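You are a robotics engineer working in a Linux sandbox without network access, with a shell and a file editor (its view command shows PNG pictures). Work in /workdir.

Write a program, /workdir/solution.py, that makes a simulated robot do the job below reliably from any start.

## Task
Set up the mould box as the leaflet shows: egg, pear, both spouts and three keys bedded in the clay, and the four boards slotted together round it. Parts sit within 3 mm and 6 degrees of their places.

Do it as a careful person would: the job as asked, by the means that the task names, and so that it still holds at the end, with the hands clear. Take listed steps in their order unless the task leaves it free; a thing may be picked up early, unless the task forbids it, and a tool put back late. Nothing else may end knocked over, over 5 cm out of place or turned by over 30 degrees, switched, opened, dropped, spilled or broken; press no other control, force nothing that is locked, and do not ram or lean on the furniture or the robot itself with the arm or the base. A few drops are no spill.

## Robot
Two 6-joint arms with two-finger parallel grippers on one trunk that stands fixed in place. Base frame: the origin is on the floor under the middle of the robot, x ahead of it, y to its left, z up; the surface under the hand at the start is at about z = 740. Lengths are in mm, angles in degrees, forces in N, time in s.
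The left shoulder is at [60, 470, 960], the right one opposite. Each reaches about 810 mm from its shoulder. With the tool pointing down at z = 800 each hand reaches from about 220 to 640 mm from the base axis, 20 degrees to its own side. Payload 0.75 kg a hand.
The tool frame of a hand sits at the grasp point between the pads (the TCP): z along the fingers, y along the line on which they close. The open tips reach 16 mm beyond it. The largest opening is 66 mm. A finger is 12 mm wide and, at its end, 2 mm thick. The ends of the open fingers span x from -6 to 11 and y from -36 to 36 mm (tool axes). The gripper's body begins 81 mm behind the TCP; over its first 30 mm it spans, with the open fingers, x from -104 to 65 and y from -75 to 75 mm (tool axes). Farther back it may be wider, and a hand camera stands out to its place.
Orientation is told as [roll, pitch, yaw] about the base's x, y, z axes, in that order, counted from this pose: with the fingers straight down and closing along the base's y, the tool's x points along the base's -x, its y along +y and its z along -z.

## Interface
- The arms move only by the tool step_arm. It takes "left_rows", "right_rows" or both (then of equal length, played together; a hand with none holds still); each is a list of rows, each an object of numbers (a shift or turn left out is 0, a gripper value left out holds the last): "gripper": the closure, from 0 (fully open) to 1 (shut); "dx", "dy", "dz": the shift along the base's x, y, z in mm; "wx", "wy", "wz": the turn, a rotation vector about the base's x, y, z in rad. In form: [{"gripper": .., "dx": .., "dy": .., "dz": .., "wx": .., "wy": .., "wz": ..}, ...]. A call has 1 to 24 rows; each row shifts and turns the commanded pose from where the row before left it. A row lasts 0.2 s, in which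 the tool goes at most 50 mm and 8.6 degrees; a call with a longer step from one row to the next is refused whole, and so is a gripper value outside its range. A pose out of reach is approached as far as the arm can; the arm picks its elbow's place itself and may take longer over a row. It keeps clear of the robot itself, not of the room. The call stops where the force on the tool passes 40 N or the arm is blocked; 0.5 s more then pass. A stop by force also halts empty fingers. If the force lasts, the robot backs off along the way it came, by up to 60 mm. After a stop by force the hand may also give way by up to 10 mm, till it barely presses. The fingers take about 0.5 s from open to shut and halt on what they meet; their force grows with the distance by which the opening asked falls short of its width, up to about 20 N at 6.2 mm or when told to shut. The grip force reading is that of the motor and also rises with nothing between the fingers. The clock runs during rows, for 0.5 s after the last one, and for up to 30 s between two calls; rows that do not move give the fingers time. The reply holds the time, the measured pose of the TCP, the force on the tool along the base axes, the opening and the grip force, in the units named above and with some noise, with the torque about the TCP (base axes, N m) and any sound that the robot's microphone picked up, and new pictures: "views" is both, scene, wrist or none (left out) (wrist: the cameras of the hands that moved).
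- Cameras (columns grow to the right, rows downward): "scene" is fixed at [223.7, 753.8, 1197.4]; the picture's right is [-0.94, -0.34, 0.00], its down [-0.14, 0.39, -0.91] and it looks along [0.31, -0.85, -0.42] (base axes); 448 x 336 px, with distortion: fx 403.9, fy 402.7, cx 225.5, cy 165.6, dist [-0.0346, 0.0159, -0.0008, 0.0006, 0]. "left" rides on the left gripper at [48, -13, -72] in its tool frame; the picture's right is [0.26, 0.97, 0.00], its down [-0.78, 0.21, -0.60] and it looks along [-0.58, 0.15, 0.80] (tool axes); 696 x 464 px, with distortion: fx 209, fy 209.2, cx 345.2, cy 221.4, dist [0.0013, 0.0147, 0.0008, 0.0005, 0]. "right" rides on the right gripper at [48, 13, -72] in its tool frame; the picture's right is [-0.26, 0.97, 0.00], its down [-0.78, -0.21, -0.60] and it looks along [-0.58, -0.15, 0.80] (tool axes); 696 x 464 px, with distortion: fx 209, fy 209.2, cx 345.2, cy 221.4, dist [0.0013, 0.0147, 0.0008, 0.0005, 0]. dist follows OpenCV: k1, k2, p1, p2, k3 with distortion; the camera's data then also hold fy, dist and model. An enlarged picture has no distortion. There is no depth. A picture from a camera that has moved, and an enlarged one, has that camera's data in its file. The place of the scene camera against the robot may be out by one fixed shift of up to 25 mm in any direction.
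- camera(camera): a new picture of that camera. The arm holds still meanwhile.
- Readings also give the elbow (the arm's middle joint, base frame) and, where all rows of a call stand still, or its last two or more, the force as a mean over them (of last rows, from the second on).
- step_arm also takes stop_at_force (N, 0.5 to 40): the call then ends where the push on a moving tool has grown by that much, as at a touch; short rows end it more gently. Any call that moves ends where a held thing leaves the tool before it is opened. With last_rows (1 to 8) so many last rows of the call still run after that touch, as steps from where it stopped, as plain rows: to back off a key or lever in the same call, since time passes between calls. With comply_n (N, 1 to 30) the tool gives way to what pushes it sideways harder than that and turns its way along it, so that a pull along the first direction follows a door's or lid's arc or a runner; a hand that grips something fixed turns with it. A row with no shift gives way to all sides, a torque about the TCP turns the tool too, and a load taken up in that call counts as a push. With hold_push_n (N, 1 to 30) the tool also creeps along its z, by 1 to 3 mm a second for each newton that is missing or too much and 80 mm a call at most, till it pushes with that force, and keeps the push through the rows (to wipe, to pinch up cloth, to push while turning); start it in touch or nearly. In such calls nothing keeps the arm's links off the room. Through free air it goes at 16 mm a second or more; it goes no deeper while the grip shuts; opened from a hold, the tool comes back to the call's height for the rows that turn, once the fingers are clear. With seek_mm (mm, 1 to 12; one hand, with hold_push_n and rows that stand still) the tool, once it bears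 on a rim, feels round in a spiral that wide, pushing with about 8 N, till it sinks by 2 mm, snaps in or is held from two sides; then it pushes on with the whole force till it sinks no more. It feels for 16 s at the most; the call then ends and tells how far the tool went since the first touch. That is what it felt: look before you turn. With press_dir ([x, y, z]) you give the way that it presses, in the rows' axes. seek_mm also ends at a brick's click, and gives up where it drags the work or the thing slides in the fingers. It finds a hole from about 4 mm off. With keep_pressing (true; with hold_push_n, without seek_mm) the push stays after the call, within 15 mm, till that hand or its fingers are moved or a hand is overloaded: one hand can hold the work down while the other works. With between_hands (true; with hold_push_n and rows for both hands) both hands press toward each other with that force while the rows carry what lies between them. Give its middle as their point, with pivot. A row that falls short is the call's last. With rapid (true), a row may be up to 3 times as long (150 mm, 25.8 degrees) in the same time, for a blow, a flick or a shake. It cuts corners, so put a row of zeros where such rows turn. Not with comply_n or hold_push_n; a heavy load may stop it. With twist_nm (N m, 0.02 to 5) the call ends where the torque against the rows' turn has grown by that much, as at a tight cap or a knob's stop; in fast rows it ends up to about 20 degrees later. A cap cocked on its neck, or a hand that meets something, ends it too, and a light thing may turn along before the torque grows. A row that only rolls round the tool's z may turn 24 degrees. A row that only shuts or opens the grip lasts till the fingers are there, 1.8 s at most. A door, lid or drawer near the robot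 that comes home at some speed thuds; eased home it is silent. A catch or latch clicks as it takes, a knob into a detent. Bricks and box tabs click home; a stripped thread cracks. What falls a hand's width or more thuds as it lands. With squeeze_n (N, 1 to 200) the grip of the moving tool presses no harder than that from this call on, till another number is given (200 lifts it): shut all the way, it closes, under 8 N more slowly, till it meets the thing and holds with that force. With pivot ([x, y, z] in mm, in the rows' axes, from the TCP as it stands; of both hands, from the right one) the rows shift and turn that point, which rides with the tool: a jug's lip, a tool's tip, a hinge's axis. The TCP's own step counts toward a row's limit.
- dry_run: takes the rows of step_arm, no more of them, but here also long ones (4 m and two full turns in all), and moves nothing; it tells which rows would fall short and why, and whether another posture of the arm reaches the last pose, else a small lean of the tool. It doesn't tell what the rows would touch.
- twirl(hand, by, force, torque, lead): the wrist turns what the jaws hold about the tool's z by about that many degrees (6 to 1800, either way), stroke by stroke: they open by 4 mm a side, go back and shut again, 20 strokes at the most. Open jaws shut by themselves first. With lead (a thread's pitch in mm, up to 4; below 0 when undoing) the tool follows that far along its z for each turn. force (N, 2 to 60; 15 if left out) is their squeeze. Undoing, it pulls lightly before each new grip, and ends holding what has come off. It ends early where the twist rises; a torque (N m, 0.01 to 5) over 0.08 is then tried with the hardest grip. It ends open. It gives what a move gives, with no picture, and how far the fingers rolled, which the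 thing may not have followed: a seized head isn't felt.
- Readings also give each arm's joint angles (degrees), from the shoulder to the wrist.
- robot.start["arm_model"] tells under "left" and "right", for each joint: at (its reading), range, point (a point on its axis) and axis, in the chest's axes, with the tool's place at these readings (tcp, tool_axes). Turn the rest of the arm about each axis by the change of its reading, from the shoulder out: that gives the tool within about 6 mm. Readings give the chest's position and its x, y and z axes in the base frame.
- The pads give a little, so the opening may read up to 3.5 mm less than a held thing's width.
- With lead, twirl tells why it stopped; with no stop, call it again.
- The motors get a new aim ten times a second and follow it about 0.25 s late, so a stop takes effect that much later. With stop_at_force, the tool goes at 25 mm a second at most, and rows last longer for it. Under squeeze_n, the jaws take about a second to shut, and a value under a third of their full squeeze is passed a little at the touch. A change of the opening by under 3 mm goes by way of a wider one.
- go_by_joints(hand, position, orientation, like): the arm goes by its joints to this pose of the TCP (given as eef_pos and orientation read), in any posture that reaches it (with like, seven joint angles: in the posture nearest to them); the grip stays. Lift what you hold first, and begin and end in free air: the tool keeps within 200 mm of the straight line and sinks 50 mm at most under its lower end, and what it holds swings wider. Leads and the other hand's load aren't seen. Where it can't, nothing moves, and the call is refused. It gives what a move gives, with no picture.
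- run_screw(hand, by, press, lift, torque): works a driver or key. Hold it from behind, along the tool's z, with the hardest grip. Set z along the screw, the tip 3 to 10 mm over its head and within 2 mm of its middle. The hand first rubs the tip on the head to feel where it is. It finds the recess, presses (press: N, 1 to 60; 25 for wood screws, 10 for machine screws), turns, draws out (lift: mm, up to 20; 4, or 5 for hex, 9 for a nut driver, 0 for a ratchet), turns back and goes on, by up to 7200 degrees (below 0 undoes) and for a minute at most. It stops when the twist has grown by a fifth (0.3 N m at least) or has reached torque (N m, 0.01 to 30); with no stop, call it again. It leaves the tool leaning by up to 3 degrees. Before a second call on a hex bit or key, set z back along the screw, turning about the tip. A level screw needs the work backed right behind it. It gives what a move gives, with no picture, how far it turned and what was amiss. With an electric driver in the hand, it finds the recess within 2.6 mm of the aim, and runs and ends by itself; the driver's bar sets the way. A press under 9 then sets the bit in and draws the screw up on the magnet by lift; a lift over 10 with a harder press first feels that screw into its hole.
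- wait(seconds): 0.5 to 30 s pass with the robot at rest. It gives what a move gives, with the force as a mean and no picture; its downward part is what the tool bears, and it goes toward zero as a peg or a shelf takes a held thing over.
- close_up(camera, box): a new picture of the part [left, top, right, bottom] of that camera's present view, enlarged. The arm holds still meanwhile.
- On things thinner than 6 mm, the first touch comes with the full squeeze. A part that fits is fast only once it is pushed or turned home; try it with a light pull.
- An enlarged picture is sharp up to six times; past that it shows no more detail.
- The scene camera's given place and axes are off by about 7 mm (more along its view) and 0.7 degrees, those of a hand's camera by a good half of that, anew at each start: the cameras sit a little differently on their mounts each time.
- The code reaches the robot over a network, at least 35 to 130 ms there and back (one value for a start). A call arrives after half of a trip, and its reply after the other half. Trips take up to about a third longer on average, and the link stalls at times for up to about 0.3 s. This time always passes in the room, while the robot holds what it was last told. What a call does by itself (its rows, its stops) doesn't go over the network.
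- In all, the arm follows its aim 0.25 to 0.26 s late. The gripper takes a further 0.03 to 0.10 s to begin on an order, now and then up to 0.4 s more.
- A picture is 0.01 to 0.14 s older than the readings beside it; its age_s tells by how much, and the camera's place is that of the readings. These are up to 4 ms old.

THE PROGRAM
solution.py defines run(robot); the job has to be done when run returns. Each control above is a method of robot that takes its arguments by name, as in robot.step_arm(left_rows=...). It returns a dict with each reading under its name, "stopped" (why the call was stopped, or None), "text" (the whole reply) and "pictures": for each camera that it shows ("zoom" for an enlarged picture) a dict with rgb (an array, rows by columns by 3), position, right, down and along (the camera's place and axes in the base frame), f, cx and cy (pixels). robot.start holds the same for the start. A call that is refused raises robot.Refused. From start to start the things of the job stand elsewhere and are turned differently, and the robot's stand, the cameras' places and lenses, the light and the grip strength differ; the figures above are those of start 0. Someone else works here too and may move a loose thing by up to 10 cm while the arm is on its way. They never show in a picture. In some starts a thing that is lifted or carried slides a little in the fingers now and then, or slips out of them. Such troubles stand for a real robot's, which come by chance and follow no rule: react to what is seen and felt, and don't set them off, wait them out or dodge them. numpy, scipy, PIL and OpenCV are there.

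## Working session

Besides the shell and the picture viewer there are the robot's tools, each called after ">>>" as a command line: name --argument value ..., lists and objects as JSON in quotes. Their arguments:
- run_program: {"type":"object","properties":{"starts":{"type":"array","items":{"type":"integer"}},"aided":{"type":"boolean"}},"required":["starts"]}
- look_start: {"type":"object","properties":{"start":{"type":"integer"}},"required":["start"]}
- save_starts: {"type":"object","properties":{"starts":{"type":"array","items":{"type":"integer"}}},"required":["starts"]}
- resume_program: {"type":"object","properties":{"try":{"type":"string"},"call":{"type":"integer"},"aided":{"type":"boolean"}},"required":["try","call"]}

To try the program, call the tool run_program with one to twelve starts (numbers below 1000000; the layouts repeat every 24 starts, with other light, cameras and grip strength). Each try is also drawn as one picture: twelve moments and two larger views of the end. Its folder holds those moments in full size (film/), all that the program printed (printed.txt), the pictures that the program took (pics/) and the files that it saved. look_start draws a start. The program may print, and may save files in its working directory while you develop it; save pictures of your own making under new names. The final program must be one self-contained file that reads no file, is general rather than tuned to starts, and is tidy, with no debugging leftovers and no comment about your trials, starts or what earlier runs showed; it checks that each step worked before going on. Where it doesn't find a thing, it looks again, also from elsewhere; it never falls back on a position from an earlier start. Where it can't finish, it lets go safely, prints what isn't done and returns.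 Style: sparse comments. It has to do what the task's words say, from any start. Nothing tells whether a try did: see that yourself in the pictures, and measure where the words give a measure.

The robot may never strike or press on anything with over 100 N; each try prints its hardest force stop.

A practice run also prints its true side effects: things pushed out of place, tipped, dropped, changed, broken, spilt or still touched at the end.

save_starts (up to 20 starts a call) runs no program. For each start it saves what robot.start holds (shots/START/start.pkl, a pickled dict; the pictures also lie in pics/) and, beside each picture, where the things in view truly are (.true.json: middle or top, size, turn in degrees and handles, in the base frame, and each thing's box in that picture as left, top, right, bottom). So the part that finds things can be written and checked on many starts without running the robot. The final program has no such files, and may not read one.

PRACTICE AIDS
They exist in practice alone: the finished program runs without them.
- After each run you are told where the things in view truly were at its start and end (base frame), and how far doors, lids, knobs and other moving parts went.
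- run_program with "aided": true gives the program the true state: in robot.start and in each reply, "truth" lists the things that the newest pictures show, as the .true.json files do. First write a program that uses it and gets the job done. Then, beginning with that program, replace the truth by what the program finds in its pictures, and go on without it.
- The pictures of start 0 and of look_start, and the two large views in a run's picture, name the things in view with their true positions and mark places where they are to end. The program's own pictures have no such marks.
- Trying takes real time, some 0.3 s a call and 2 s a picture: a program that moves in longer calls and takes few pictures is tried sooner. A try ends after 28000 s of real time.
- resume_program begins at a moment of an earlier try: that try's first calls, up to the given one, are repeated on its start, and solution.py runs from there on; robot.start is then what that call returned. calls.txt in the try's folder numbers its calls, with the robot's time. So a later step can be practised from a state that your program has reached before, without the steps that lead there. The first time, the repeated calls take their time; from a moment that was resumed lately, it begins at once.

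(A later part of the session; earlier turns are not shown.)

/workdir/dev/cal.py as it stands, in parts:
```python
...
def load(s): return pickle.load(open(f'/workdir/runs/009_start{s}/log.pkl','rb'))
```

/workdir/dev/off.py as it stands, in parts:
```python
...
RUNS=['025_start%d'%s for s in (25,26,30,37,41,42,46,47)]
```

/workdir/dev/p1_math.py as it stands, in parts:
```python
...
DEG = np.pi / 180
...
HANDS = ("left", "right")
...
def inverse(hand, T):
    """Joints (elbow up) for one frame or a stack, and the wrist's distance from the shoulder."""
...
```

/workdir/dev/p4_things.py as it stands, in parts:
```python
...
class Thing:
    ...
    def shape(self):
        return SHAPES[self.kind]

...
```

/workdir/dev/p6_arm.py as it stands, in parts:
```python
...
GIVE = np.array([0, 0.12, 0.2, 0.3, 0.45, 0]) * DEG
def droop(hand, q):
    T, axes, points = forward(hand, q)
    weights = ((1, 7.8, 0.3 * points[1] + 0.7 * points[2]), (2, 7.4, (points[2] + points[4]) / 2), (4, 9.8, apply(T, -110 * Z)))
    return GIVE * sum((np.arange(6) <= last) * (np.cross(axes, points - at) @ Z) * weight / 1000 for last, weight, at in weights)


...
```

```bash
cd /workdir; cat dev/p2a_colour.py dev/p2_shapes.py dev/p3_fit.py
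```

```text
# ------------------------------------------------------------------ colours

# For warmth, greenness and brightness: from, to, and how softly the range ends.
COLOURS = {
    "clay": ((0.36, 0.85, 0.1), (-0.3, -0.02, 0.05), (30, 999, 12)),
    "wood": ((0.27, 0.72, 0.08), (0.02, 0.28, 0.05), (35, 999, 12)),
    "slate": ((-0.09, 0.09, 0.06), (-0.12, 0.07, 0.06), (45, 999, 15)),
    "white": ((-0.13, 0.17, 0.06), (-0.08, 0.15, 0.06), (85, 999, 20)),
    "red": ((0.6, 9, 0.15), (-9, -0.42, 0.08), (35, 999, 12)),
    "yellow": ((0.88, 9, 0.12), (0.32, 9, 0.08), (45, 999, 15)),
    "green": ((-0.18, 0.2, 0.1), (0.54, 9, 0.07), (22, 999, 10)),
    "table": ((-0.08, 0.1, 0.06), (0.22, 0.43, 0.05), (35, 999, 12)),
    "black": ((-0.2, 0.25, 0.1), (-0.2, 0.14, 0.08), (0, 85, 25)),
}
MATERIALS, NEUTRAL = list(COLOURS), ("slate", "white", "black")


def tones(rgb):
    """Warmth and greenness, which shade and exposure hardly change, and brightness."""
    r, g, b = np.moveaxis(np.log(np.maximum(rgb, 0) + 8) + 0.2 * (rgb / 255)**4, -1, 0)
    return np.stack([r - b, 2 * g - r - b, rgb.max(-1)], -1)


def colour_cast(rgb):
    """A camera's cast, from the green table top in its picture."""
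    found = tones(cv2.blur(np.float32(rgb), (5, 5))[::3, ::3].reshape(-1, 3))
    table = found[(found[:, 1] > 0.22) & (found[:, 1] < 0.5) & (abs(found[:, 0]) < 0.3) & (found[:, 2] > 70)]
    if len(table) < 300:
        return np.zeros(3)
    return np.array([np.median(table[:, 0]), 0.7 * (np.percentile(table[:, 1], 70) - 0.36), 0])


def likeness(found, material):
    """How well tones suit a material, allowing for how colours fade in deep shade."""
    low, high, soft = np.float32(COLOURS[material]).T
    if material not in NEUTRAL:
        fading = np.minimum(1 + (42 / (found[..., 2:] + 1))**3, 3.5)
        found = np.concatenate([found[..., :2] * fading, found[..., 2:]], -1)
    return (1 + ((np.maximum(np.maximum(low - found, found - high), 0) / soft)**2).sum(-1))**-1.5


# ------------------------------------------------------------------ shapes

BORDER, CREASE, RIM = range(3)


def corners(x, y, z):
    return np.array(list(itertools.product(x, y, z)), float)


def hull(points):
    """Outward planes of a convex piece."""
    planes = ConvexHull(points).equations
    return planes[np.unique(np.round(planes, 3) + 0.0, axis=0, return_index=True)[1]]


def depth_outside(planes, points):
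    return (points @ planes[:, :-1].T + planes[:, -1]).max(-1)


def along_line(a, b, spacing):
    count = max(1, int(round(norm(b - a) / spacing)))
    return a + np.outer((np.arange(count) + 0.5) / count, b - a)


class Faceted:
    """A body known by its straight edges and the convex pieces that it is made of.

    Edges that face along `stress` count for more when a fit is judged."""

    stress = np.zeros(3)

    def __init__(self):
        self.rows, self.pieces, self.tips = [], [], []

    def edge(self, a, b, face, other, material, spacing=4.0, rim=False):
        a, b = np.array(a, float), np.array(b, float)
        for p in along_line(a, b, spacing):
            self.rows.append(np.r_[p, unit(b - a), face, other, MATERIALS.index(material), rim, spacing])

    def piece(self, points):
        self.pieces.append(hull(points))
        self.tips += list(points)

    def prism(self, polygon, axes, low, high, material, spacing=4.0, skip=lambda p: False):
        """Edges of an anticlockwise polygon, drawn out along the third of the axes."""
        u, v, w = axes
        ring = [a * u + b * v for a, b in polygon]
        sides = [unit(np.cross(b - a, np.cross(u, v))) for a, b in zip(ring, ring[1:] + ring[:1])]
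        for i, (a, b) in enumerate(zip(ring, ring[1:] + ring[:1])):
            for level, cap in ((low, -w), (high, w)):
                if not skip((a + b) / 2 + level * w):
                    self.edge(a + level * w, b + level * w, cap, sides[i], material, spacing)
            if angle(sides[i - 1], sides[i]) > 20 * DEG:
                self.edge(a + low * w, a + high * w, sides[i - 1], sides[i], material, spacing)

    def convex(self, points, material, spacing=4.0):
        self.piece(points)
        planes = self.pieces[-1]
        on = abs(points @ planes[:, :3].T + planes[:, 3]) < 0.02
        for i, j in itertools.combinations(range(len(planes)), 2):
            ends = points[on[:, i] & on[:, j]]
            if len(ends) == 2:
                self.edge(*ends, planes[i, :3], planes[j, :3], material, spacing)

    def hollow(self, path, level, material, spacing=3.0):
        """The rim of a hollow in a top face, running anticlockwise."""
        path = [np.r_[p, level] for p in path]
        for a, b in zip(path, path[1:]):
            self.edge(a, b, Z, unit(np.cross(Z, b - a)), material, spacing, rim=True)

    def edges(self):
        return np.array(self.rows)

    def size(self):
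        return norm(np.array(self.tips)).max()

    def distance(self, points):
        return np.min([depth_outside(planes, points) for planes in self.pieces], 0)

    def outline(self, eye):
        e = self.edges
        points, view = e[:, :3], unit(e[:, :3] - eye)
        first, second = -(view * e[:, 6:9]).sum(1), -(view * e[:, 9:12]).sum(1)
        rim, across = e[:, 13] > 0, np.cross(e[:, 3:6], view)
        outward = np.where(rim[:, None], -e[:, 9:12], e[:, 6:9] + e[:, 9:12])
        kind = np.where(rim, RIM, np.where(np.minimum(first, second) > 0.04, CREASE, BORDER))
        keep = (np.where(rim, first, np.maximum(first, second)) > 0.1) & (norm(across) > 0.25)
        normals = unit(across) * np.sign((across * outward).sum(1))[:, None]
        return points[keep], normals[keep], e[keep, 12].astype(int), kind[keep], (e[:, 14] * norm(across))[keep]


class Group:
    """Bodies, each a (shape, pose), that are fitted as one. A rim doesn't count where a body fills its hollow."""

    stress = np.zeros(3)

    def __init__(self, members):
        self.members = members
        self.pieces = [planes @ inv(pose) for shape, pose in members for planes in shape.pieces]

    def outline(self, eye):
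        found = []
        for shape, pose in self.members:
            points, normals, *rest = shape.outline(apply(inv(pose), eye))
            found.append((apply(pose, points), normals @ pose[:3, :3].T, *rest))
        points, _, _, kind, _ = found = [np.concatenate(column) for column in zip(*found)]
        keep = kind != RIM
        keep[~keep] = np.all([shape.distance(apply(inv(pose), points[~keep])) > 5 for shape, pose in self.members[1:]], 0)
        return [column[keep] for column in found]


class Turned:
    """A body of revolution about z, from its profile of (z, radius) corners."""

    stress = np.zeros(3)

    def __init__(self, profile, material, cuts=()):
        self.profile, self.material = np.array(profile, float), MATERIALS.index(material)
        steps = np.diff(self.profile, axis=0)
        slopes = np.arctan2(-steps[:, 1], steps[:, 0])
        path = []
        for i, slope in enumerate(slopes):
            path += [(*p, slope) for p in along_line(self.profile[i], self.profile[i + 1], 2.0)]
            if i + 1 < len(slopes) and slopes[i + 1] > slope + 0.3:
                path += [(*self.profile[i + 1], s) for s in np.linspace(slope, slopes[i + 1], 6)]
        z, r, slope = np.array(path).T[:, :, None]
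        turn = np.linspace(0, 2 * np.pi, 41)
        self.points = np.stack([r * np.cos(turn), r * np.sin(turn), z + 0 * turn], -1)
        self.normals = np.stack([np.cos(slope) * np.cos(turn), np.cos(slope) * np.sin(turn), np.sin(slope) + 0 * turn], -1)
        ring = np.arange(12) * np.pi / 6
        rings = np.array([(r * np.cos(t), r * np.sin(t), z) for z, r in self.profile for t in ring])
        bounds = [-99, *cuts, 99]
        self.pieces = [hull(rings[(rings[:, 2] >= a) & (rings[:, 2] <= b)]) for a, b in zip(bounds, bounds[1:])]
        self.tips, self.size = rings, norm(rings).max()
        self.section = hull(np.r_[self.profile, self.profile * [1, -1]])

    def radius(self, z):
        return np.interp(z, *self.profile.T)

    def distance(self, points):
        return depth_outside(self.section, np.stack([points[..., 2], norm(points[..., :2])], -1))

    def outline(self, eye):
        facing = (unit(self.points - eye) * self.normals).sum(-1)
        both = np.concatenate([self.points, self.normals], -1)
        found = []
        for a, b in ((np.s_[:-1, :-1], np.s_[1:, :-1]), (np.s_[:, :-1], np.s_[:, 1:])):
            crossing = facing[a] * facing[b] < 0
            t = (facing[a][crossing] / (facing[a] - facing[b])[crossing])[:, None]
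            found.append(both[a][crossing] * (1 - t) + both[b][crossing] * t)
        found = np.concatenate(found)
        points, normals = found[:, :3], unit(found[:, 3:])
        crowd = (norm(points[:, None] - points) < 3).sum(1)
        return points, normals, np.full(len(points), self.material), np.full(len(points), BORDER), 6.0 / crowd


# ---------------------------------------------------------- picture fitting

class Picture:
    """An undistorted picture, with its camera's frame in the room."""

    def __init__(self, data, pose, cast):
        rgb = np.ascontiguousarray(data["rgb"], np.uint8)
        self.focal = np.array([data["f"], data.get("fy", data["f"])], float)
        self.centre = np.array([data["cx"], data["cy"]], float)
        if data.get("dist") is not None:
            K = np.array([[self.focal[0], 0, self.centre[0]], [0, self.focal[1], self.centre[1]], [0, 0, 1]])
            maps = cv2.initUndistortRectifyMap(K, np.array(data["dist"], float), None, K, rgb.shape[1::-1], cv2.CV_32FC1)
            rgb = cv2.remap(rgb, *maps, cv2.INTER_CUBIC, borderMode=cv2.BORDER_REPLICATE)
        self.rgb, self.pose, self.size = rgb.astype(np.float32), pose, np.array(rgb.shape[1::-1])
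        self.cast, self.blurred, self.blockers = cast, {}, []

    @property
    def eye(self):
        return self.pose[:3, 3]

    def project(self, points):
        p = apply(inv(self.pose), points)
        return p[..., :2] / np.maximum(p[..., 2:], 1e-3) * self.focal + self.centre

    def rays(self, pixels):
        xy = (np.asarray(pixels, float) - self.centre) / self.focal
        return unit(np.concatenate([xy, np.ones_like(xy[..., :1])], -1)) @ self.pose[:3, :3].T

    def on_level(self, pixels, z):
        rays = self.rays(pixels)
        return self.eye + rays * ((z - self.eye[2]) / np.minimum(rays[..., 2], -1e-3))[..., None]

    def inside(self, pixels, margin=2):
        return ((pixels >= margin) & (pixels < self.size - margin)).all(-1)

    def colours(self, pixels, blur=0.7):
        blur = round(blur * 2) / 2 if blur > 1 else 0.7
        if blur not in self.blurred:
            self.blurred[blur] = cv2.GaussianBlur(self.rgb, (0, 0), blur)
        pixels = np.clip(pixels, -1e4, 1e4).astype(np.float32)
        grid = pixels if pixels.ndim == 3 else pixels[:, None]
        found = cv2.remap(self.blurred[blur], grid, None, cv2.INTER_LINEAR, borderMode=cv2.BORDER_REPLICATE)
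        return found.reshape(pixels.shape[:-1] + (3,))

    def likeness(self, pixels, material):
        return likeness(tones(self.colours(pixels)) - self.cast, material)

    def tones(self):
        return tones(cv2.GaussianBlur(self.rgb, (0, 0), 1.0)) - self.cast


def hidden(eye, points, bodies, grow=0.0):
    """Which points lie behind one of these (shape, pose) bodies."""
    covered = np.zeros(len(points), bool)
    for shape, pose in bodies:
        back = inv(pose)
        start, rays = apply(back, eye), (points - eye) @ back[:3, :3].T
        for planes in shape.pieces:
            gap = -(planes[:, :3] @ start + planes[:, 3] - grow)
            rate = rays @ planes[:, :3].T
            t = gap / np.where(abs(rate) < 1e-9, 1e-9, rate)
            enter, leave = np.where(rate < 0, t, 0).max(1), np.where(rate >= 0, t, 1).min(1)
            covered |= enter < leave
    return covered


class Edges:
    """A body's visible outline points, each with the picture's best edges across it."""

    SPAN, KEEP = 16, 4

    def __init__(self, picture, shape, pose, reach, blockers):
        points, normals, material, kind, length = shape.outline(apply(inv(pose), picture.eye))
        points, normals = apply(pose, points), normals @ pose[:3, :3].T
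        pixels = picture.project(points)
        keep = picture.inside(pixels, 4) & (apply(inv(picture.pose), points)[:, 2] > 15)
        keep &= ~hidden(picture.eye, points, [(shape, pose)], -0.35)
        keep &= ~hidden(picture.eye, points - 1.2 * unit(points - picture.eye), [*blockers, *picture.blockers], 0.4)
        self.points, self.normals, self.length = points[keep], normals[keep], length[keep]
        self.material, self.kind, self.count = material[keep], kind[keep], int(keep.sum())
        if self.count >= 6:
            self.search(picture, reach)

    def search(self, picture, reach):
        self.pixel = 0.5 / norm(picture.project(self.points + 0.5 * self.normals) - picture.project(self.points))
        self.step = np.maximum(self.pixel * 0.8, reach / (self.SPAN - 4))
        offsets = np.arange(-self.SPAN, self.SPAN + 1) * self.step[:, None]
        line = self.points[:, None] + offsets[..., None] * self.normals[:, None]
        side = np.cross(self.normals, unit(self.points - picture.eye))[:, None] * self.step[:, None, None]
        blur = 0.45 * float(np.median(self.step / self.pixel))
        colours = sum(picture.colours(picture.project(line + k * side), blur) for k in (-1, 0, 1)) / 3
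        match, found = np.zeros(colours.shape[:2]), tones(colours) - picture.cast
        level = colours[:, 1:-1].mean(-1)
        rise = np.hypot(norm(colours[:, 2:] - colours[:, :-2]) / (level + 50),
                        0.6 * norm(found[:, 2:, :2] - found[:, :-2, :2]) * level / (level + 20))
        for index in np.unique(self.material):
            match[self.material == index] = likeness(found[self.material == index], MATERIALS[index])
        before, here, after = rise[:, 1:-3], rise[:, 2:-2], rise[:, 3:-1]
        inner, outer = match[:, :-6], match[:, 6:]
        darker = colours[:, :-6].sum(-1) < colours[:, 6:].sum(-1)
        kind = self.kind[:, None]
        border = inner / (inner + 0.1) * (1 - 0.85 * outer / np.maximum(inner, outer))
        fitting = np.where(kind == BORDER, border,
                           np.where(kind == CREASE, 0.6 * np.sqrt(inner * outer), outer * np.where(darker, 1, 0.3)))
        score = here**2 / (here**2 + 0.06**2) * fitting * ((here > before) & (here >= after))
        score *= picture.inside(picture.project(line[:, 3:-3]))
        where = offsets[:, 3:-3] + self.step[:, None] * np.clip(
            0.5 * (before - after) / np.minimum(before - 2 * here + after, -1e-6), -0.5, 0.5)
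        best = np.argsort(-score, 1)[:, :self.KEEP]
        self.score, self.offset = np.take_along_axis(score, best, 1), np.take_along_axis(where, best, 1)


class Fit:
    """A body's pose fitted to the edges in pictures.

    The guess is taken as right within sigma (three shifts, three turns) in the frame `about`."""

    def __init__(self, pictures, shape, guess, sigma, reach, blockers=(), about=None):
        about = guess if about is None else about
        sigma = np.array(sigma, float)
        self.pose, self.support, self.seen, self.shift = guess, 0.0, 0.0, np.zeros(6)
        self.covariance, self.stress = np.diag(sigma**2), guess[:3, :3] @ shape.stress
        first = True
        for reach in [reach * 0.4**k for k in range(5) if reach * 0.4**k > 2] + [1.5]:
            found = [e for e in (Edges(p, shape, self.pose, reach, blockers) for p in pictures) if e.count >= 6]
            if not found:
                self.support = self.seen = 0.0
                return
            self.solve(found, about @ nudge(self.shift), sigma, reach, first)
            self.pose, first = about @ nudge(self.shift) @ inv(about) @ guess, False

    def solve(self, found, about, sigma, reach, first):
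        points, normals, length, pixel, score, offset = (np.concatenate([getattr(e, name) for e in found])
                                                         for name in ("points", "normals", "length", "pixel", "score", "offset"))
        normals = normals @ about[:3, :3]
        J = np.c_[normals, np.cross(apply(inv(about), points), normals)]
        floor = np.hypot(0.7 * pixel, 0.2)
        weight = np.minimum(length / np.maximum(6 * pixel, 3), 1)
        steps = np.zeros((1, 6))
        if first and reach > 4:
            steps = np.r_[steps, np.random.default_rng(0).normal(size=(23, 6)) * sigma]
            steps /= np.maximum(1, abs(steps @ J.T).mean(1) / (0.4 * reach))[:, None]
        for width in np.r_[np.geomspace(0.35, 0.07, 8), 0.07, 0.07] * reach:
            width = np.maximum(width, floor)
            miss = offset - (steps @ J.T)[..., None]
            near = score * np.exp(-0.5 * (miss / width[:, None])**2)
            total = near.sum(-1)
            trust = weight / width**2 / (total + 0.05)
            H = np.einsum("sn,ni,nj->sij", trust * total, J, J, optimize=True) + np.diag(sigma**-2)
            pull = (trust * (near * miss).sum(-1)) @ J - (steps + self.shift) / sigma**2
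            steps = steps + np.linalg.solve(H, pull[..., None])[..., 0]
        merit = np.log(total + 0.1) @ weight - 0.5 * (((steps + self.shift) / sigma)**2).sum(1)
        best = merit.argmax()
        self.shift, self.covariance = self.shift + steps[best], np.linalg.inv(H[best])
        good = ((abs(miss[best]) < 2 * floor[:, None]) * score).max(1)
        self.seen = length.sum()
        self.support = np.average(np.minimum(good / 0.3, 1), weights=length * (1 + (normals @ (self.stress @ about[:3, :3]))**2))
        self.detail = (points, good, np.take_along_axis(miss[best], near[best].argmax(1)[:, None], 1)[:, 0], found)
```

```bash
cd /workdir; cat dev/harness.py dev/x_all.py dev/build.py dev/off.py dev/lib.py dev/ed.py L
```

```text
# ======================= development only
import pickle, os, io, time as _time
np.set_printoptions(precision=1, suppress=True, linewidth=200)
LOG = open("log.txt", "w", buffering=1)
class Counting:
    def __init__(s, robot): s.r, s.n, s.t, s.start, s.Refused, s.last = robot, 0, 0., robot.start, robot.Refused, robot.start; s.pics = 0
    def __getattr__(s, name):
        f = getattr(s.r, name)
        def call(**k):
            s.n += 1
            r = f(**k); s.t = r.get("time_s", s.t) or s.t; s.last = r; s.pics += len(r.get("pictures") or {})
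            for t in r.get("truth") or []: TRUTH[t["name"]] = [u for u in r["truth"] if u["name"] == t["name"]]
            return r
        return call
ROBOT = None; TRUTH = {}
def log(*a):
    print("%3d %5.0f" % (ROBOT.n, ROBOT.t), *[("%.2f" % v if isinstance(v, (float, np.floating)) else v) for v in a], file=LOG)
def six(T): return as_six(T) / [1, 1, 1, DEG, DEG, DEG]
def overlay(name, P, fits, text=""):
    im = P.rgb[..., ::-1].clip(0, 255).astype("u1").copy()
    for f in fits:
        if f is not None and hasattr(f, "detail"):
            for uv, g in zip(P.project(f.detail[0]), f.detail[1]):
                if abs(uv).max() < 3000: cv2.circle(im, (int(uv[0] * 4), int(uv[1] * 4)), 5, (255, 60, 0) if g > .2 else (0, 0, 255), -1, cv2.LINE_AA, 2)
    t = "%d %s %s" % (ROBOT.n, name, text + " ".join("%.2f" % f.support for f in fits if f is not None))
    cv2.putText(im, t, (5, 24), 0, .8, (0, 0, 0), 4); cv2.putText(im, t, (5, 24), 0, .8, (0, 255, 255), 2)
    cv2.imwrite("o%03d_%s.jpg" % (ROBOT.n, name), im, [cv2.IMWRITE_JPEG_QUALITY, 80])
def spy(cls, name, after):
    f = getattr(cls, name)
    def g(self, *a, **k):
        r = f(self, *a, **k); after(self, r, *a, **k); return r
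    setattr(cls, name, g)
def _s(self, r, view, *a, **k):
    if r: overlay("mould", view, [r]); log("mould", view.arm.hand if hasattr(view, "arm") else "scene", r.support, r.seen, six(inv(self.mould.pose @ CLAY_MIDDLE) @ r.pose @ CLAY_MIDDLE))
spy(World, "fit_mould", _s)
def _s(self, r, view, *a, **k): overlay("rack", view, [r]); log("rack", r.support, r.seen, six(r.pose))
spy(World, "fit_rack", _s)
def _s(self, r, arm): log("mount", arm.hand, six(arm.mount))
spy(World, "find_fingers", _s)
def _s(self, r): log("calibrated", six(self.mould.pose), *[(a.offsets / DEG, six(a.extra)) for a in self.arms])
spy(World, "study_mould", _s)
_fr = fit_resting
def fit_resting(view, kind, *a):
    r = _fr(view, kind, *a); overlay(kind, view, [r]); log("part", kind, r.support, r.seen, r.pose[:3, 3], heading(r.pose[:3, 2]) / DEG, np.arcsin(r.pose[2, 2].clip(-1, 1)) / DEG); return r
MOVES = []
def _s(self, r, path, **k): MOVES.append((ROBOT.n, self.hand, self.aim, self.q, self.goal, self.way, self.trim, self.force, self.moment))
spy(Arm, "follow", _s)
def _s(self, r, T, onward, *a):
    ms = [m for m in MOVES[-4:] if np.allclose(m[4], self.goal)]
    log("arrive", r, *[self.frame_at(m[3])[:3, 3] - T[:3, 3] for m in ms], "way", self.way, "trim", np.round(self.trim / DEG, 2).tolist())
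spy(Arm, "arrive", _s)
def _s(self, r, arm, views):
    for i, v in enumerate(views): overlay("held%d" % i, v, [r])
    one = Fit(views[:1], arm.held.shape, r.pose, [2, 2, 2, .05, .05, .05], 3, self.bodies())
    G = inv(arm.grasp); log("held", arm.held.kind, len(views), r.support, r.seen, "gap", arm.gap, "at", G[:3, 3], "axis", np.round(G[:3, 2], 3).tolist(), "shift", r.shift / [1, 1, 1, DEG, DEG, DEG], "one", one.pose[:3, 3] - r.pose[:3, 3], angle(one.pose[:3, 2], r.pose[:3, 2]) / DEG)
    keep("held", arm.held.kind, views, r.pose, self)
spy(World, "fit_held", _s)
KEPT = []
def against_truth(kind, pose, mould):
    name = {"long": "long board", "short": "short board", "key": "mould key", "spout": "pouring spout", "egg": "clay egg", "pear": "clay pear"}[kind]
    if name in TRUTH and "mould board" in TRUTH:
        m = TRUTH["mould board"][0]; M = flat(*m["centre"][:2], m["yaw"] * DEG); mine = apply(inv(mould), pose[:3, 3])
        t = min(TRUTH[name], key=lambda t: norm(apply(inv(M), t["centre"]) - mine))
        log("  truth: est-true", mine - apply(inv(M), t["centre"]), "est", mine, "tilt", t["tilt"])
LAST = {}
spy(World, "sight_mould", lambda self, r, view: LAST.update(mould=r))
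def keep(what, kind, views, pose, w):
    if len(views) > 1: against_truth(kind, pose, LAST["mould"])
    KEPT.append((what, kind, ROBOT.n, [(cv2.imencode(".png", v.rgb.clip(0, 255).astype("u1"))[1], v.focal, v.centre, v.pose, v.cast, getattr(v, "gap", None), getattr(v, "tool", None), [(a.pose, round(a.gap)) for a in w.arms if not a.watching]) for v in views], pose, w.mould.pose, [(t.kind, t.pose, t.place) for t in w.things]))
def _s(self, r, arm, thing): log("refit", thing.kind, thing.pose[:3, 3])
spy(World, "refit", _s)
def tool(T): return "at %s lean %.0f to %.0f camx %.0f" % (T[:3, 3], np.arccos(-T[2, 2]) / DEG, heading(T[:3, 2]) / DEG, heading(T[:3, 0]) / DEG)
def _s(self, r, index): log("=== plan", index, r[1].kind, r[0].hand, "cost", self.detail, len(r[3][0]), tool(r[2]))
spy(Job, "plan", _s)
def _s(self, r, arm, poses, onward): log("delivery station", r[0], "of", len(poses), "raised", r[2], tool(poses[r[0]] @ r[1] @ arm.grasp))
spy(Job, "delivery", _s)
_lower = Job.lower
def lower(self, arm, stages, *a):
    k = len(MOVES); miss = getattr(self, "detail", None); r = _lower(self, arm, stages, *a); M = self.mould.pose[:3, :3]
    log("lower", r, "miss", miss, *[(arm.frame_at(m[3])[:3, 3] - arm.frame_at(m[4])[:3, 3]) @ M for m in MOVES[k:]], "F", arm.force); self.detail = None
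    return r
Job.lower = lower
_slide = Arm.slide
def slide(self, T):
    k = len(MOVES); log("slide", self.hand, tool(self.pose), "to", T[:3, 3], "gap", self.gap)
    try: _slide(self, T)
    finally: log("slid", *[(self.frame_at(m[3])[:3, 3] - self.frame_at(m[4])[:3, 3], m[7]) for m in MOVES[k:]], "gap", self.gap)
Arm.slide = slide
def hook(self, thing, fit, views, shift, turn):
    for i, v in enumerate(views): overlay("set%d_%d" % (i, thing.place), v, [fit])
    log("set", thing.place, thing.kind, thing.seated, fit.support, "off", shift, "turn", turn / DEG, len(views)); keep("set", thing.kind, views, fit.pose, self)
Job.detail_hook = hook
_advance = Job.advance
def advance(self, index):
    if not self.occupant(index) and not os.path.exists("state_%d.pkl" % index): checkpoint(self, index)
    return _advance(self, index)
Job.advance = advance
class Pk(pickle.Pickler):
    def persistent_id(s, o):
        if o is ROBOT: return "ROBOT"
        if isinstance(o, (Faceted, Turned)):
            for k, v in [*SHAPES.items(), ("stand", SPOUT_STAND), ("platform", PLATFORM[0])]:
                if o is v: return "shape " + k
        if isinstance(o, type) and o.__name__ in ("Job", "Arm", "Thing"): return "class " + o.__name__
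class Upk(pickle.Unpickler):
    def persistent_load(s, k):
        return ROBOT if k == "ROBOT" else globals()[k[6:]] if k[:5] == "class" else {**SHAPES, "stand": SPOUT_STAND, "platform": PLATFORM[0]}[k[6:]]
def checkpoint(job, name):
    job.detail = None
    with open("state_%s.pkl" % name, "wb") as f: Pk(f).dump((job, ROBOT.n))
    log("checkpoint", name)
def finish():
    pickle.dump(KEPT, open("kept.pkl", "wb")); pickle.dump(MOVES, open("moves.pkl", "wb"))
STATE = None
class Enough(Exception): pass
COUNT = [0, 5]
def troubled(error):
    log("TROUBLE", error); COUNT[0] += 1
    if COUNT[0] >= COUNT[1]: raise Enough(str(error))
def begin(robot):
    global ROBOT
    import base64, zlib
    ROBOT = Counting(robot)
    if STATE:
        ROBOT.start = {"pictures": pickle.loads(zlib.decompress(base64.b64decode(LENSES)))}
        job, ROBOT.n = Upk(io.BytesIO(zlib.decompress(base64.b64decode(STATE)))).load()
    else:
        job = Job(ROBOT)
    pickle.dump({c: {**p, "rgb": 0 * p["rgb"]} for c, p in ROBOT.start["pictures"].items()}, open("lenses.pkl", "wb"))
    return job


def run(robot):
    job = begin(robot); t0 = _time.process_time()
    try:
        try: job.work()
        except (Trouble, robot.Refused) as e: print("gave up:", e)
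        job.stand_down()
        missing = [kind for index, (kind, _) in enumerate(PLACES) if not (job.occupant(index) and job.occupant(index).seated)]
        print("MISSING" if missing else "DONE", missing)
    except Enough as e: print("enough:", e)
    finally:
        print(ROBOT.n, ROBOT.t, ROBOT.pics, "cpu", round(_time.process_time() - t0)); finish()
import sys,os,base64,pickle,zlib
PARTS='p1_math p2a_colour p2_shapes p3_fit p4_things p5_plan p6_arm p7_find p8_world p9_job'.split()
s=''.join(open(f'/workdir/dev/{p}.py').read() for p in PARTS)
args=[a for a in sys.argv[1:] if ':' not in a]; res=[a for a in sys.argv[1:] if ':' in a]
if args:
    s+=open('/workdir/dev/harness.py').read()
    if res:
        d,k=res[0].split(':'); d='/workdir/runs/'+d; n=int(d.split('start')[1].split('_')[0])
        if os.path.exists(d+'/lenses.pkl'): L=open(d+'/lenses.pkl','rb').read()
        else:
            P=pickle.load(open(f'/workdir/shots/{n}/start.pkl','rb'))['pictures']
            L=pickle.dumps({c:{**p,'rgb':0*p['rgb']} for c,p in P.items()})
        enc=lambda b: repr(base64.b64encode(zlib.compress(b)))
        s+=f"STATE = {enc(open(f'{d}/state_{k}.pkl','rb').read())}\nLENSES = {enc(L)}\n"
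        print([l.split()[0] for l in open(d+'/log.txt') if l.split()[2:]==['checkpoint',k]])
    s+=''.join(open(f'/workdir/dev/{p}.py').read() for p in args)
else:
    s=''.join(l for l in s.splitlines(True) if 'self.detail' not in l)
compile(s,'solution.py','exec'); open('/workdir/solution.py','w').write(s); print(len(s.splitlines()),'lines')
from lib import *
import io,types
for _p in ('p8_world','p9_job'):
    exec(compile(open(f'/workdir/dev/{_p}.py').read(),_p,'exec'))
def log(*a): print(*a)
class Upk(pickle.Unpickler):
    def persistent_load(s, k):
        return None if k == "ROBOT" else globals()[k[6:]] if k[:5] == "class" else {**SHAPES, "stand": SPOUT_STAND, "platform": PLATFORM[0]}[k[6:]]
    def find_class(s,m,n):
        return globals()[n] if m in ('<run_path>','__main__') else super().find_class(m,n)
def state(d,k): return Upk(open(f'/workdir/runs/{d}/state_{k}.pkl','rb')).load()[0]
def tool(T): return "at %s lean %.0f to %.0f camx %.0f" % (T[:3, 3], np.arccos(-T[2, 2]) / DEG, heading(T[:3, 2]) / DEG, heading(T[:3, 0]) / DEG)
def six(T): return as_six(T) / [1, 1, 1, DEG, DEG, DEG]
def world(mould,things):
    w=Job.__new__(Job); w.mould=Thing('mould',mould); w.rack=None; w.arms=[]; w.fixtures=[PLATFORM]; w.things=[]
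    for k,p,pl in things:
        t=Thing(k,p); t.place=pl; t.seated=pl is not None; w.things.append(t)
    return w
RUNS=['025_start%d'%s for s in (25,26,30,37,41,42,46,47)]
import sys,pickle,os,time; sys.path+=['/workdir','/workdir/dev']
for _p in ('p1_math','p2a_colour','p2_shapes','p3_fit','p4_things','p5_plan','p6_arm','p7_find'):
    exec(compile(open(f'/workdir/dev/{_p}.py').read(),_p,'exec'))
from grid import grid
from cal import *
np.set_printoptions(precision=2,suppress=True,linewidth=170)
def camT(p): return frame(p['position'],np.c_[p['right'],p['down'],p['along']])
def pic(p,cast=None):
    T=camT(p); u,_,v=np.linalg.svd(T[:3,:3]); T[:3,:3]=u@v
    return Picture(p,T,colour_cast(p['rgb']) if cast is None else cast)
def draw(P,fits,im=None,s=1):
    im=P.rgb[...,::-1].clip(0,255).astype('u1').copy() if im is None else im
    if s!=1: im=cv2.resize(im,None,fx=s,fy=s,interpolation=cv2.INTER_CUBIC)
    for f in fits:
        if not hasattr(f,'detail'): continue
        pts,good=f.detail[:2]
        for uv,g in zip(P.project(pts),good):
            cv2.circle(im,(int(((uv[0]+.5)*s-.5)*4),int(((uv[1]+.5)*s-.5)*4)),5,(255,60,0) if g>.2 else (0,0,255),-1,cv2.LINE_AA,2)
    return im
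def rectify(P,T,z,ext,s):
    a,b=np.meshgrid(np.arange(ext[0],ext[1],1/s),np.arange(ext[3],ext[2],-1/s))
    uv=P.project(apply(T,np.stack([a,b,0*a+z],-1))).astype('f4')
    return cv2.remap(P.rgb,uv,None,cv2.INTER_CUBIC),P.inside(uv)
import glob
def survey():
    out=[]
    for d in sorted(glob.glob('/workdir/runs/014_start*')):
        s=int(d.split('start')[1]); L=pickle.load(open(d+'/log.pkl','rb')); out+=[(s,)+e for e in L[1:]]
    return out
def kept(*dirs):
    for d in dirs:
        for what,kind,n,vs,pose,mould,things in pickle.load(open(f'/workdir/runs/{d}/kept.pkl','rb')):
            views=[]
            for png,focal,centre,P,cast,gap,tool,arms in vs:
                v=Picture(dict(rgb=cv2.imdecode(png,1),f=focal[0],fy=focal[1],cx=centre[0],cy=centre[1]),P,cast)
                v.tool=tool; v.gap=gap
                v.blockers=[(fingers(gap),tool)] if gap is not None else [(s,T) for T,g in arms for s in (fingers(g),HOUSING_SHAPE)]
                views.append(v)
            yield d,what,kind,n,views,pose,mould,things
def sub(f,a,b,n=1):
    s=open(f).read(); assert s.count(a)>=1,(f,a); assert n==0 or s.count(a)==n,(f,a,s.count(a)); open(f,'w').write(s.replace(a,b))
def between(f,a,b,new):
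    s=open(f).read(); i=s.index(a); j=s.index(b,i+1) if b else len(s); open(f,'w').write(s[:i]+new+s[j:])
#!/bin/bash
# L run pattern from to width
awk -v a=${3:-0} -v b=${4:-99999} '$1>=a && $1<=b' /workdir/runs/$1/log.txt | grep -E "$2" | sed 's/array//g; s/np.float64//g; s/  */ /g; s/(\[ */[/g; s/\])/]/g' | cut -c1-${5:-230}
```

```bash
cd /workdir; ls runs/025_start46 | head -20; ls runs/025_start46/film; ./L 025_start46 "plan|lower|set |TROUBLE|delivery|arrive" 150 999 250 | tail -60
```

```text
calls.txt
film
film.png
kept.pkl
lenses.pkl
log.txt
moves.pkl
o013_mould.jpg
o015_mould.jpg
o017_mould.jpg
o019_mould.jpg
o021_mould.jpg
o025_mould.jpg
o027_mould.jpg
o029_mould.jpg
o031_mould.jpg
o033_mould.jpg
o041_rack.jpg
o042_egg.jpg
o043_pear.jpg
00_0s.png
01_37s.png
02_62s.png
03_102s.png
04_146s.png
05_202s.png
06_253s.png
07_352s.png
08_488s.png
09_636s.png
10_707s.png
11_807s.png
154 308 arrive False [ 4.4 -0.6 0. ] [4.5 0.6 1.7] [3.3 0.5 0.2] [5.4 0.6 1.9] way [ 1. 1. 1. 1. -1. -1.] trim [-0.5, 0.88, -1.9, 0.47, 2.0, -2.0]
156 310 lower False miss ([2.8, 1.2, 7. ], (3.1643624306838363)) [-4.3 -0.9 0.9] [-3. -2.8 5. ] F [-7.2 -6.4 5.7]
167 331 arrive False [ 4.6 -0.6 -0.4] [ 4.3 -0.1 0.5] [ 5.5 -0.3 1.1] [4.8 1. 2.1] way [ 1. 1. -1. 1. -1. -1.] trim [-0.43, 0.87, -1.92, 0.29, 2.0, -1.89]
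169 334 lower False miss ([2.9, 1.9, -2.3], (1.5226264353288834)) [-4.8 -2.4 3.3] [-3.9 -3.4 7.3] F [-7.9 -7. 6.5]
179 349 arrive False [4.2 1.2 1.8] [ 4.4 -0.1 0.1] [ 4.6 -0.9 0.1] [4.8 0.6 2.2] way [ 1. 1. -1. 1. -1. -1.] trim [-0.41, 0.88, -1.98, 0.25, 2.0, -1.97]
181 352 lower True miss ([2.1, 0.5, -4.6], (1.0893875013401602)) [-4.7 -1.3 1.9] [-1.8 -3. 4. ] F [-7.2 -6.2 5. ]
187 358 set 1 pear True 0.92 off [-0.4 -0.3 0.7] turn 1.67 2
187 358 === plan 2 spout right cost 6.81 1 at [ 424.1 -386.3 785.8] lean 25 to 178 camx 169
192 372 arrive True [-0. -0.6 -1.2] way [ 1. 1. 1. 1. -1. -1.] trim [0.73, 0.02, -0.0, -1.19, 0.43, -1.06]
196 379 delivery station 0 of 1 raised 10.24 at [562.7 -21.1 795.1] lean 33 to 52 camx 92
206 397 arrive False [ 1.6 -0.6 -2.2] [2.1 0.9 0.2] [ 2.4 0.7 -1.2] [ 2.9 0.5 -1.2] way [ 1. 1. 1. 1. -1. -1.] trim [-0.37, 0.94, -2.0, 1.75, 2.0, -2.0]
215 411 arrive False [ 2.1 -0.8 -2.1] [ 0.9 -0.9 -5. ] [ 0.6 -0.7 -3.8] [ 1.4 0.7 -1.3] way [ 1. 1. 1. 1. -1. -1.] trim [-0.4, 1.21, -2.0, 1.89, 2.0, -2.0]
224 424 arrive False [ 1.6 -0.4 -2.6] [ 1.7 -1.2 -3.5] [ 1.2 -0.7 -3.6] [ 0.4 -0.2 -4.1] way [ 1. 1. 1. 1. -1. -1.] trim [-0.4, 1.44, -2.0, 1.83, 2.0, -2.0]
229 428 lower True miss ([0.9, 0.2, -3.9], (2.1278291262179705)) [-0.6 -0.2 -4.1] [-1.2 -0.6 -2.4] F [2. 2.1 2.3]
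235 432 set 2 spout False 0.91 off [-0.8 10.7 -2.4] turn 1.44 2
240 442 arrive False [ 0.9 0.2 -0.3] [ 1. -0.6 -2.3] [ 1.2 -0.9 -0.7] way [ 1. 1. 1. -1. -1. 1.] trim [-0.31, 1.17, -2.0, 2.0, 2.0, -2.0]
242 446 lower True miss None [-1. 0.4 -1.9] [-0.1 1.5 -3.6] F [-0.2 -0.4 1.7]
251 454 set 2 spout True 0.95 off [-0.5 0.5 -0.4] turn 0.59 2
251 454 === plan 3 spout right cost 4.97 1 at [ 443.9 -278.1 785.9] lean 21 to 180 camx 168
255 464 arrive True [ 0.1 -1.2 0.2] way [ 1. 1. 1. 1. -1. -1.] trim [0.68, 0.69, -1.23, -1.12, 1.35, -1.04]
259 470 delivery station 0 of 1 raised 8.06 at [504.3 -12.2 795.4] lean 23 to 67 camx 86
269 488 arrive False [-1.4 -1.8 -5.7] [-1.8 -3.7 -9.5] [-1.8 -1.4 -7.8] [-0.7 -2. -6.6] way [ 1. 1. 1. 1. -1. -1.] trim [-0.5, 1.82, -2.0, 1.81, 2.0, -2.0]
276 497 TROUBLE something is in the right hand's way
277 499 delivery station 9 of 36 raised 0.00 at [324.9 20.8 762.8] lean 10 to 87 camx 98
282 509 arrive False [ 1.1 -0.1 1. ] [-0.2 -0.9 -0.9] [1.4 1.1 1.6] way [ 1. 1. 1. 1. -1. -1.] trim [-0.68, 1.1, -2.0, 2.0, 2.0, -2.0]
284 512 lower True miss None [-0.4 -0.7 0.2] [-0.4 -2.1 4.1] F [-1.1 -2.4 6.5]
289 521 === plan 3 spout right cost 2.13 1 at [326.8 18.4 763.2] lean 16 to 90 camx 90
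295 532 arrive False [-0.3 -1.7 0.4] [ 1. -0.6 0.1] [ 1.8 -0.6 -0.7] way [ 1. 1. -1. 1. -1. -1.] trim [-0.79, 0.8, -1.13, 2.0, 1.46, -2.0]
299 538 delivery station 0 of 1 raised 8.43 at [505.5 -15.5 793.5] lean 29 to 71 camx 78
309 555 arrive False [1.2 0.4 0.8] [ 0.1 0.4 -0.8] [ 0.9 -0.5 -1.7] [ 0.2 -0.1 -2.1] way [-1. 1. 1. 1. -1. -1.] trim [-0.66, 1.47, -2.0, 1.9, 2.0, -2.0]
314 558 lower True miss ([0.6, -0. , -1.6], (2.007963683580452)) [-1.5 0.1 -0.9] [-1.5 0.6 -0. ] F [-1.2 -1.6 3.5]
320 563 set 3 spout False 1.00 off [-0.1 6.6 -1.9] turn 1.12 2
325 573 arrive False [ 0.5 -0.8 1.5] [ 0.9 -0.9 1.3] [ 1.3 -0.6 0.5] way [ 1. 1. 1. 1. -1. -1.] trim [-0.67, 1.08, -1.72, 2.0, 2.0, -2.0]
328 577 lower True miss None [-1.5 0.1 1.3] [-0.9 0.5 0.8] [-1. 0.1 0.8] F [0.6 0.4 1.2]
337 586 set 3 spout True 1.00 off [-0.1 -1.2 0.2] turn 1.44 2
337 586 === plan 4 key right cost 1.86 1 at [ 386.4 -114.3 763.3] lean 30 to 172 camx 172
341 597 arrive True [-0.9 -0.5 0.1] way [ 1. 1. 1. 1. -1. -1.] trim [0.44, 1.28, -2.0, -0.81, 1.61, -1.09]
345 603 delivery station 0 of 1 raised 2.32 at [529.5 -11.9 798.8] lean 30 to 32 camx 32
357 629 arrive False [ 2.6 -2.6 1.4] [ 0.2 -3.7 -2.9] [ 2.5 -1. 2.3] [ 2.6 -1.5 2.1] way [ 1. 1. 1. -1. -1. 1.] trim [-0.65, 0.37, 0.04, 2.0, -1.06, -2.0]
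366 643 arrive False [ 2.7 -2.9 0.5] [ 3.2 -2.5 1.7] [ 2. -3.1 0.4] [ 3. -2.1 1.5] way [ 1. 1. 1. -1. -1. 1.] trim [-0.63, 0.5, -0.04, 2.0, -1.07, -2.0]
375 656 arrive False [ 2.4 -1.8 1.2] [ 0.8 -4.9 -3.5] [ 2.7 -1.8 0.3] [ 3. -0.8 3.4] way [ 1. 1. 1. -1. -1. 1.] trim [-0.63, 0.58, -0.25, 2.0, -0.91, -2.0]
384 670 arrive False [ 3.4 -1.3 3.1] [ 2.7 -1.7 1.5] [ 2.6 -1.9 1.3] [ 1.8 -2.6 0.4] way [ 1. 1. 1. -1. -1. 1.] trim [-0.59, 0.69, -0.2, 2.0, -0.87, -2.0]
393 684 arrive False [ 3. -2.7 1. ] [ 2.5 -2.8 -0.8] [ 2.5 -1.7 1.2] [ 3.3 -2.2 0.6] way [ 1. 1. 1. -1. -1. 1.] trim [-0.52, 0.6, 0.15, 2.0, -1.24, -2.0]
402 697 arrive False [ 3.1 -1.3 0.8] [ 2.9 -2.9 -0.3] [ 2.6 -2.1 0.4] [ 1.5 -1.9 -2.2] way [ 1. 1. 1. -1. -1. 1.] trim [-0.55, 0.44, 0.27, 2.0, -1.32, -2.0]
411 711 arrive False [ 1.9 -1.2 2. ] [ 1.9 -1.6 0.6] [ 1.7 -1.1 2. ] [ 2.9 -1.8 1.2] way [ 1. 1. 1. -1. -1. 1.] trim [-0.61, 0.76, -0.31, 2.0, -0.69, -2.0]
420 724 arrive False [ 2.2 -1.1 0.2] [ 1.6 -1. -0.2] [ 0.7 -0.9 -1.2] [ 1.9 -1.3 2.1] way [ 1. 1. 1. -1. -1. 1.] trim [-0.68, 0.73, -0.54, 2.0, -0.41, -2.0]
429 738 arrive False [ 1.2 -1.6 0.1] [ 1.2 -0.6 0.6] [ 1.9 -1.9 0.5] [ 2. -0.8 1.3] way [ 1. 1. 1. -1. -1. 1.] trim [-0.79, 0.82, -0.67, 2.0, -0.3, -2.0]
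438 752 arrive False [ 1.5 -1.6 -1. ] [ 2.1 -0.9 1.7] [ 2.2 -1.9 -0.5] [ 1.9 -1.1 0.8] way [ 1. 1. 1. -1. -1. 1.] trim [-0.83, 0.64, -0.44, 2.0, -0.39, -2.0]
447 766 arrive False [ 0.9 -2.8 -2. ] [ 1.4 -1. -0.6] [ 2.4 -0.8 2.3] [ 1.3 -1.9 0.1] way [ 1. 1. 1. -1. -1. 1.] trim [-0.83, 0.66, -0.58, 2.0, -0.24, -2.0]
456 779 arrive False [ 1.7 -1.3 0.4] [1.8 0.1 2.1] [ 1.7 -1.9 -1. ] [-0.3 -3.6 -4.8] way [ 1. 1. 1. -1. -1. 1.] trim [-0.95, 0.63, -1.07, 2.0, 0.07, -2.0]
465 793 arrive False [ 2.1 -1. -1. ] [ 1.8 -0.7 2.5] [ 2.3 -1.7 0.9] [ 1.9 -1.6 0.6] way [ 1. 1. 1. -1. -1. 1.] trim [-0.98, 0.61, -0.8, 2.0, -0.08, -2.0]
474 807 arrive False [ 2. -0.2 2.5] [ 1.3 -0.7 0.8] [ 2.3 -1.4 -0. ] [ 2.1 -1.6 -0.2] way [ 1. 1. 1. -1. -1. 1.] trim [-1.05, 0.55, -0.71, 2.0, -0.04, -2.0]
474 807 TROUBLE the key doesn't go into its place
```

View /workdir/start0/pics/000_scene.png

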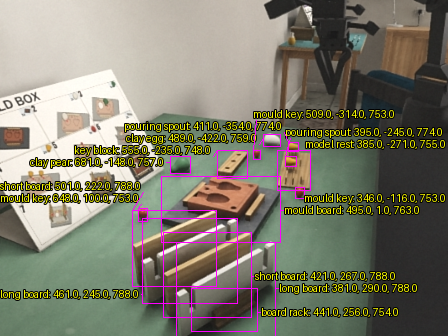

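```bash
cd /workdir/dev; cat > an_fric2.py <<'EOF'
from off import *
for d in RUNS:
    M=pickle.load(open(f'/workdir/runs/{d}/moves.pkl','rb'))
    for hand in HANDS:
        ms=[m for m in M if m[1]==hand]
        if len(ms)<30: continue
        aimq=np.array([inverse(hand,m[2])[0] for m in ms]); q=np.array([m[3] for m in ms]); way=np.array([m[5] for m in ms])
        dr=np.array([droop(hand,m[3]) for m in ms])
        lag=(aimq-q)/DEG
        out=[];
        for j in range(6):
            A=np.c_[way[:,j],np.ones(len(ms)),dr[:,j]/DEG] if GIVE[j] else np.c_[way[:,j],np.ones(len(ms))]
            r=least_squares(lambda x:A@x-lag[:,j],np.zeros(A.shape[1]),loss='soft_l1',f_scale=0.15)
            out.append("%5.2f %5.2f %5s(%.2f)"%(r.x[0],r.x[1],"%.2f"%r.x[2] if GIVE[j] else "",np.median(abs(r.fun))*1.48))
        print(d[-2:],hand[0],len(ms),"|".join(out))
EOF
python3 an_fric2.py
```

```text
25 l 159  0.22 -0.14      (0.17)| 0.86  0.26 -1.42(0.20)| 0.41  0.49 -1.29(0.30)| 0.10 -0.02 -1.78(0.23)| 0.05 -0.15 -0.00(0.29)| 0.30 -0.19      (0.28)
25 r 132  0.31 -0.18      (0.17)| 0.81  0.10 -1.02(0.31)| 0.39  0.68 -1.65(0.46)| 0.09  0.18  0.00(0.50)| 0.06 -0.29  0.94(0.45)| 0.29  0.07      (0.43)
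26 l 218  0.23 -0.37      (0.19)| 0.78  0.54 -1.86(0.28)| 0.39 -2.11  2.33(0.45)| 0.11 -0.01 -6.46(0.22)| 0.16 -0.10 -3.23(0.51)| 0.34 -0.38      (0.36)
26 r 172  0.23  0.11      (0.14)| 0.73  0.02 -1.40(0.46)| 0.30 -0.74  1.41(1.00)| 0.07  0.04 -8.09(0.25)| 0.25 -0.37 -3.15(0.74)| 0.40  0.22      (0.40)
30 l 52  0.22 -0.07      (0.14)| 0.83  0.34 -1.42(0.30)| 0.37  1.42 -2.51(0.46)| 0.07 -0.02 -1.84(0.19)| 0.17  0.17 -0.06(0.43)| 0.28 -0.04      (0.24)
30 r 112  0.33  0.08      (0.14)| 0.82 -0.14 -1.14(0.41)| 0.31  0.11 -1.00(0.49)| 0.04 -0.04  0.81(0.45)| 0.02 -0.07  0.58(0.48)| 0.13  0.17      (0.52)
37 r 76  0.25  0.06      (0.10)| 0.79  0.65 -1.71(0.24)| 0.45 -0.19 -0.40(0.35)| 0.12  0.01 -1.71(0.20)| 0.13 -0.06 -0.76(0.29)| 0.31  0.12      (0.29)
41 r 103  0.26  0.16      (0.23)| 0.75  0.52 -1.69(0.18)| 0.34 -0.51  0.24(0.32)| 0.16  0.06 -1.85(0.20)| 0.14 -0.04 -2.13(0.31)| 0.32  0.14      (0.42)
42 r 110  0.34 -0.01      (0.12)| 0.80  0.97 -2.21(0.26)| 0.47 -0.94  1.25(0.50)| 0.06 -0.03 -3.40(0.20)| 0.07 -0.38 -1.38(0.39)| 0.28 -0.04      (0.27)
46 r 271  0.14 -0.45      (0.26)| 0.77  0.35 -0.62(0.44)| 0.67 -2.25 -0.23(1.53)| 0.12  2.34 19.17(0.56)| 0.33  2.23  0.61(2.26)|-0.96 -4.51      (0.97)
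47 l 205  0.23 -0.13      (0.13)| 0.74  0.05 -0.89(0.23)| 0.34  0.30 -1.38(0.35)| 0.10  0.02 -0.41(0.19)| 0.04 -0.17 -0.55(0.35)| 0.13 -0.14      (0.29)
47 r 128  0.28 -0.03      (0.13)| 0.70  0.21 -1.24(0.30)| 0.42  0.35 -1.33(0.40)| 0.13  0.01 -3.26(0.23)| 0.07  0.01 -1.11(0.31)| 0.37 -0.12      (0.29)
```

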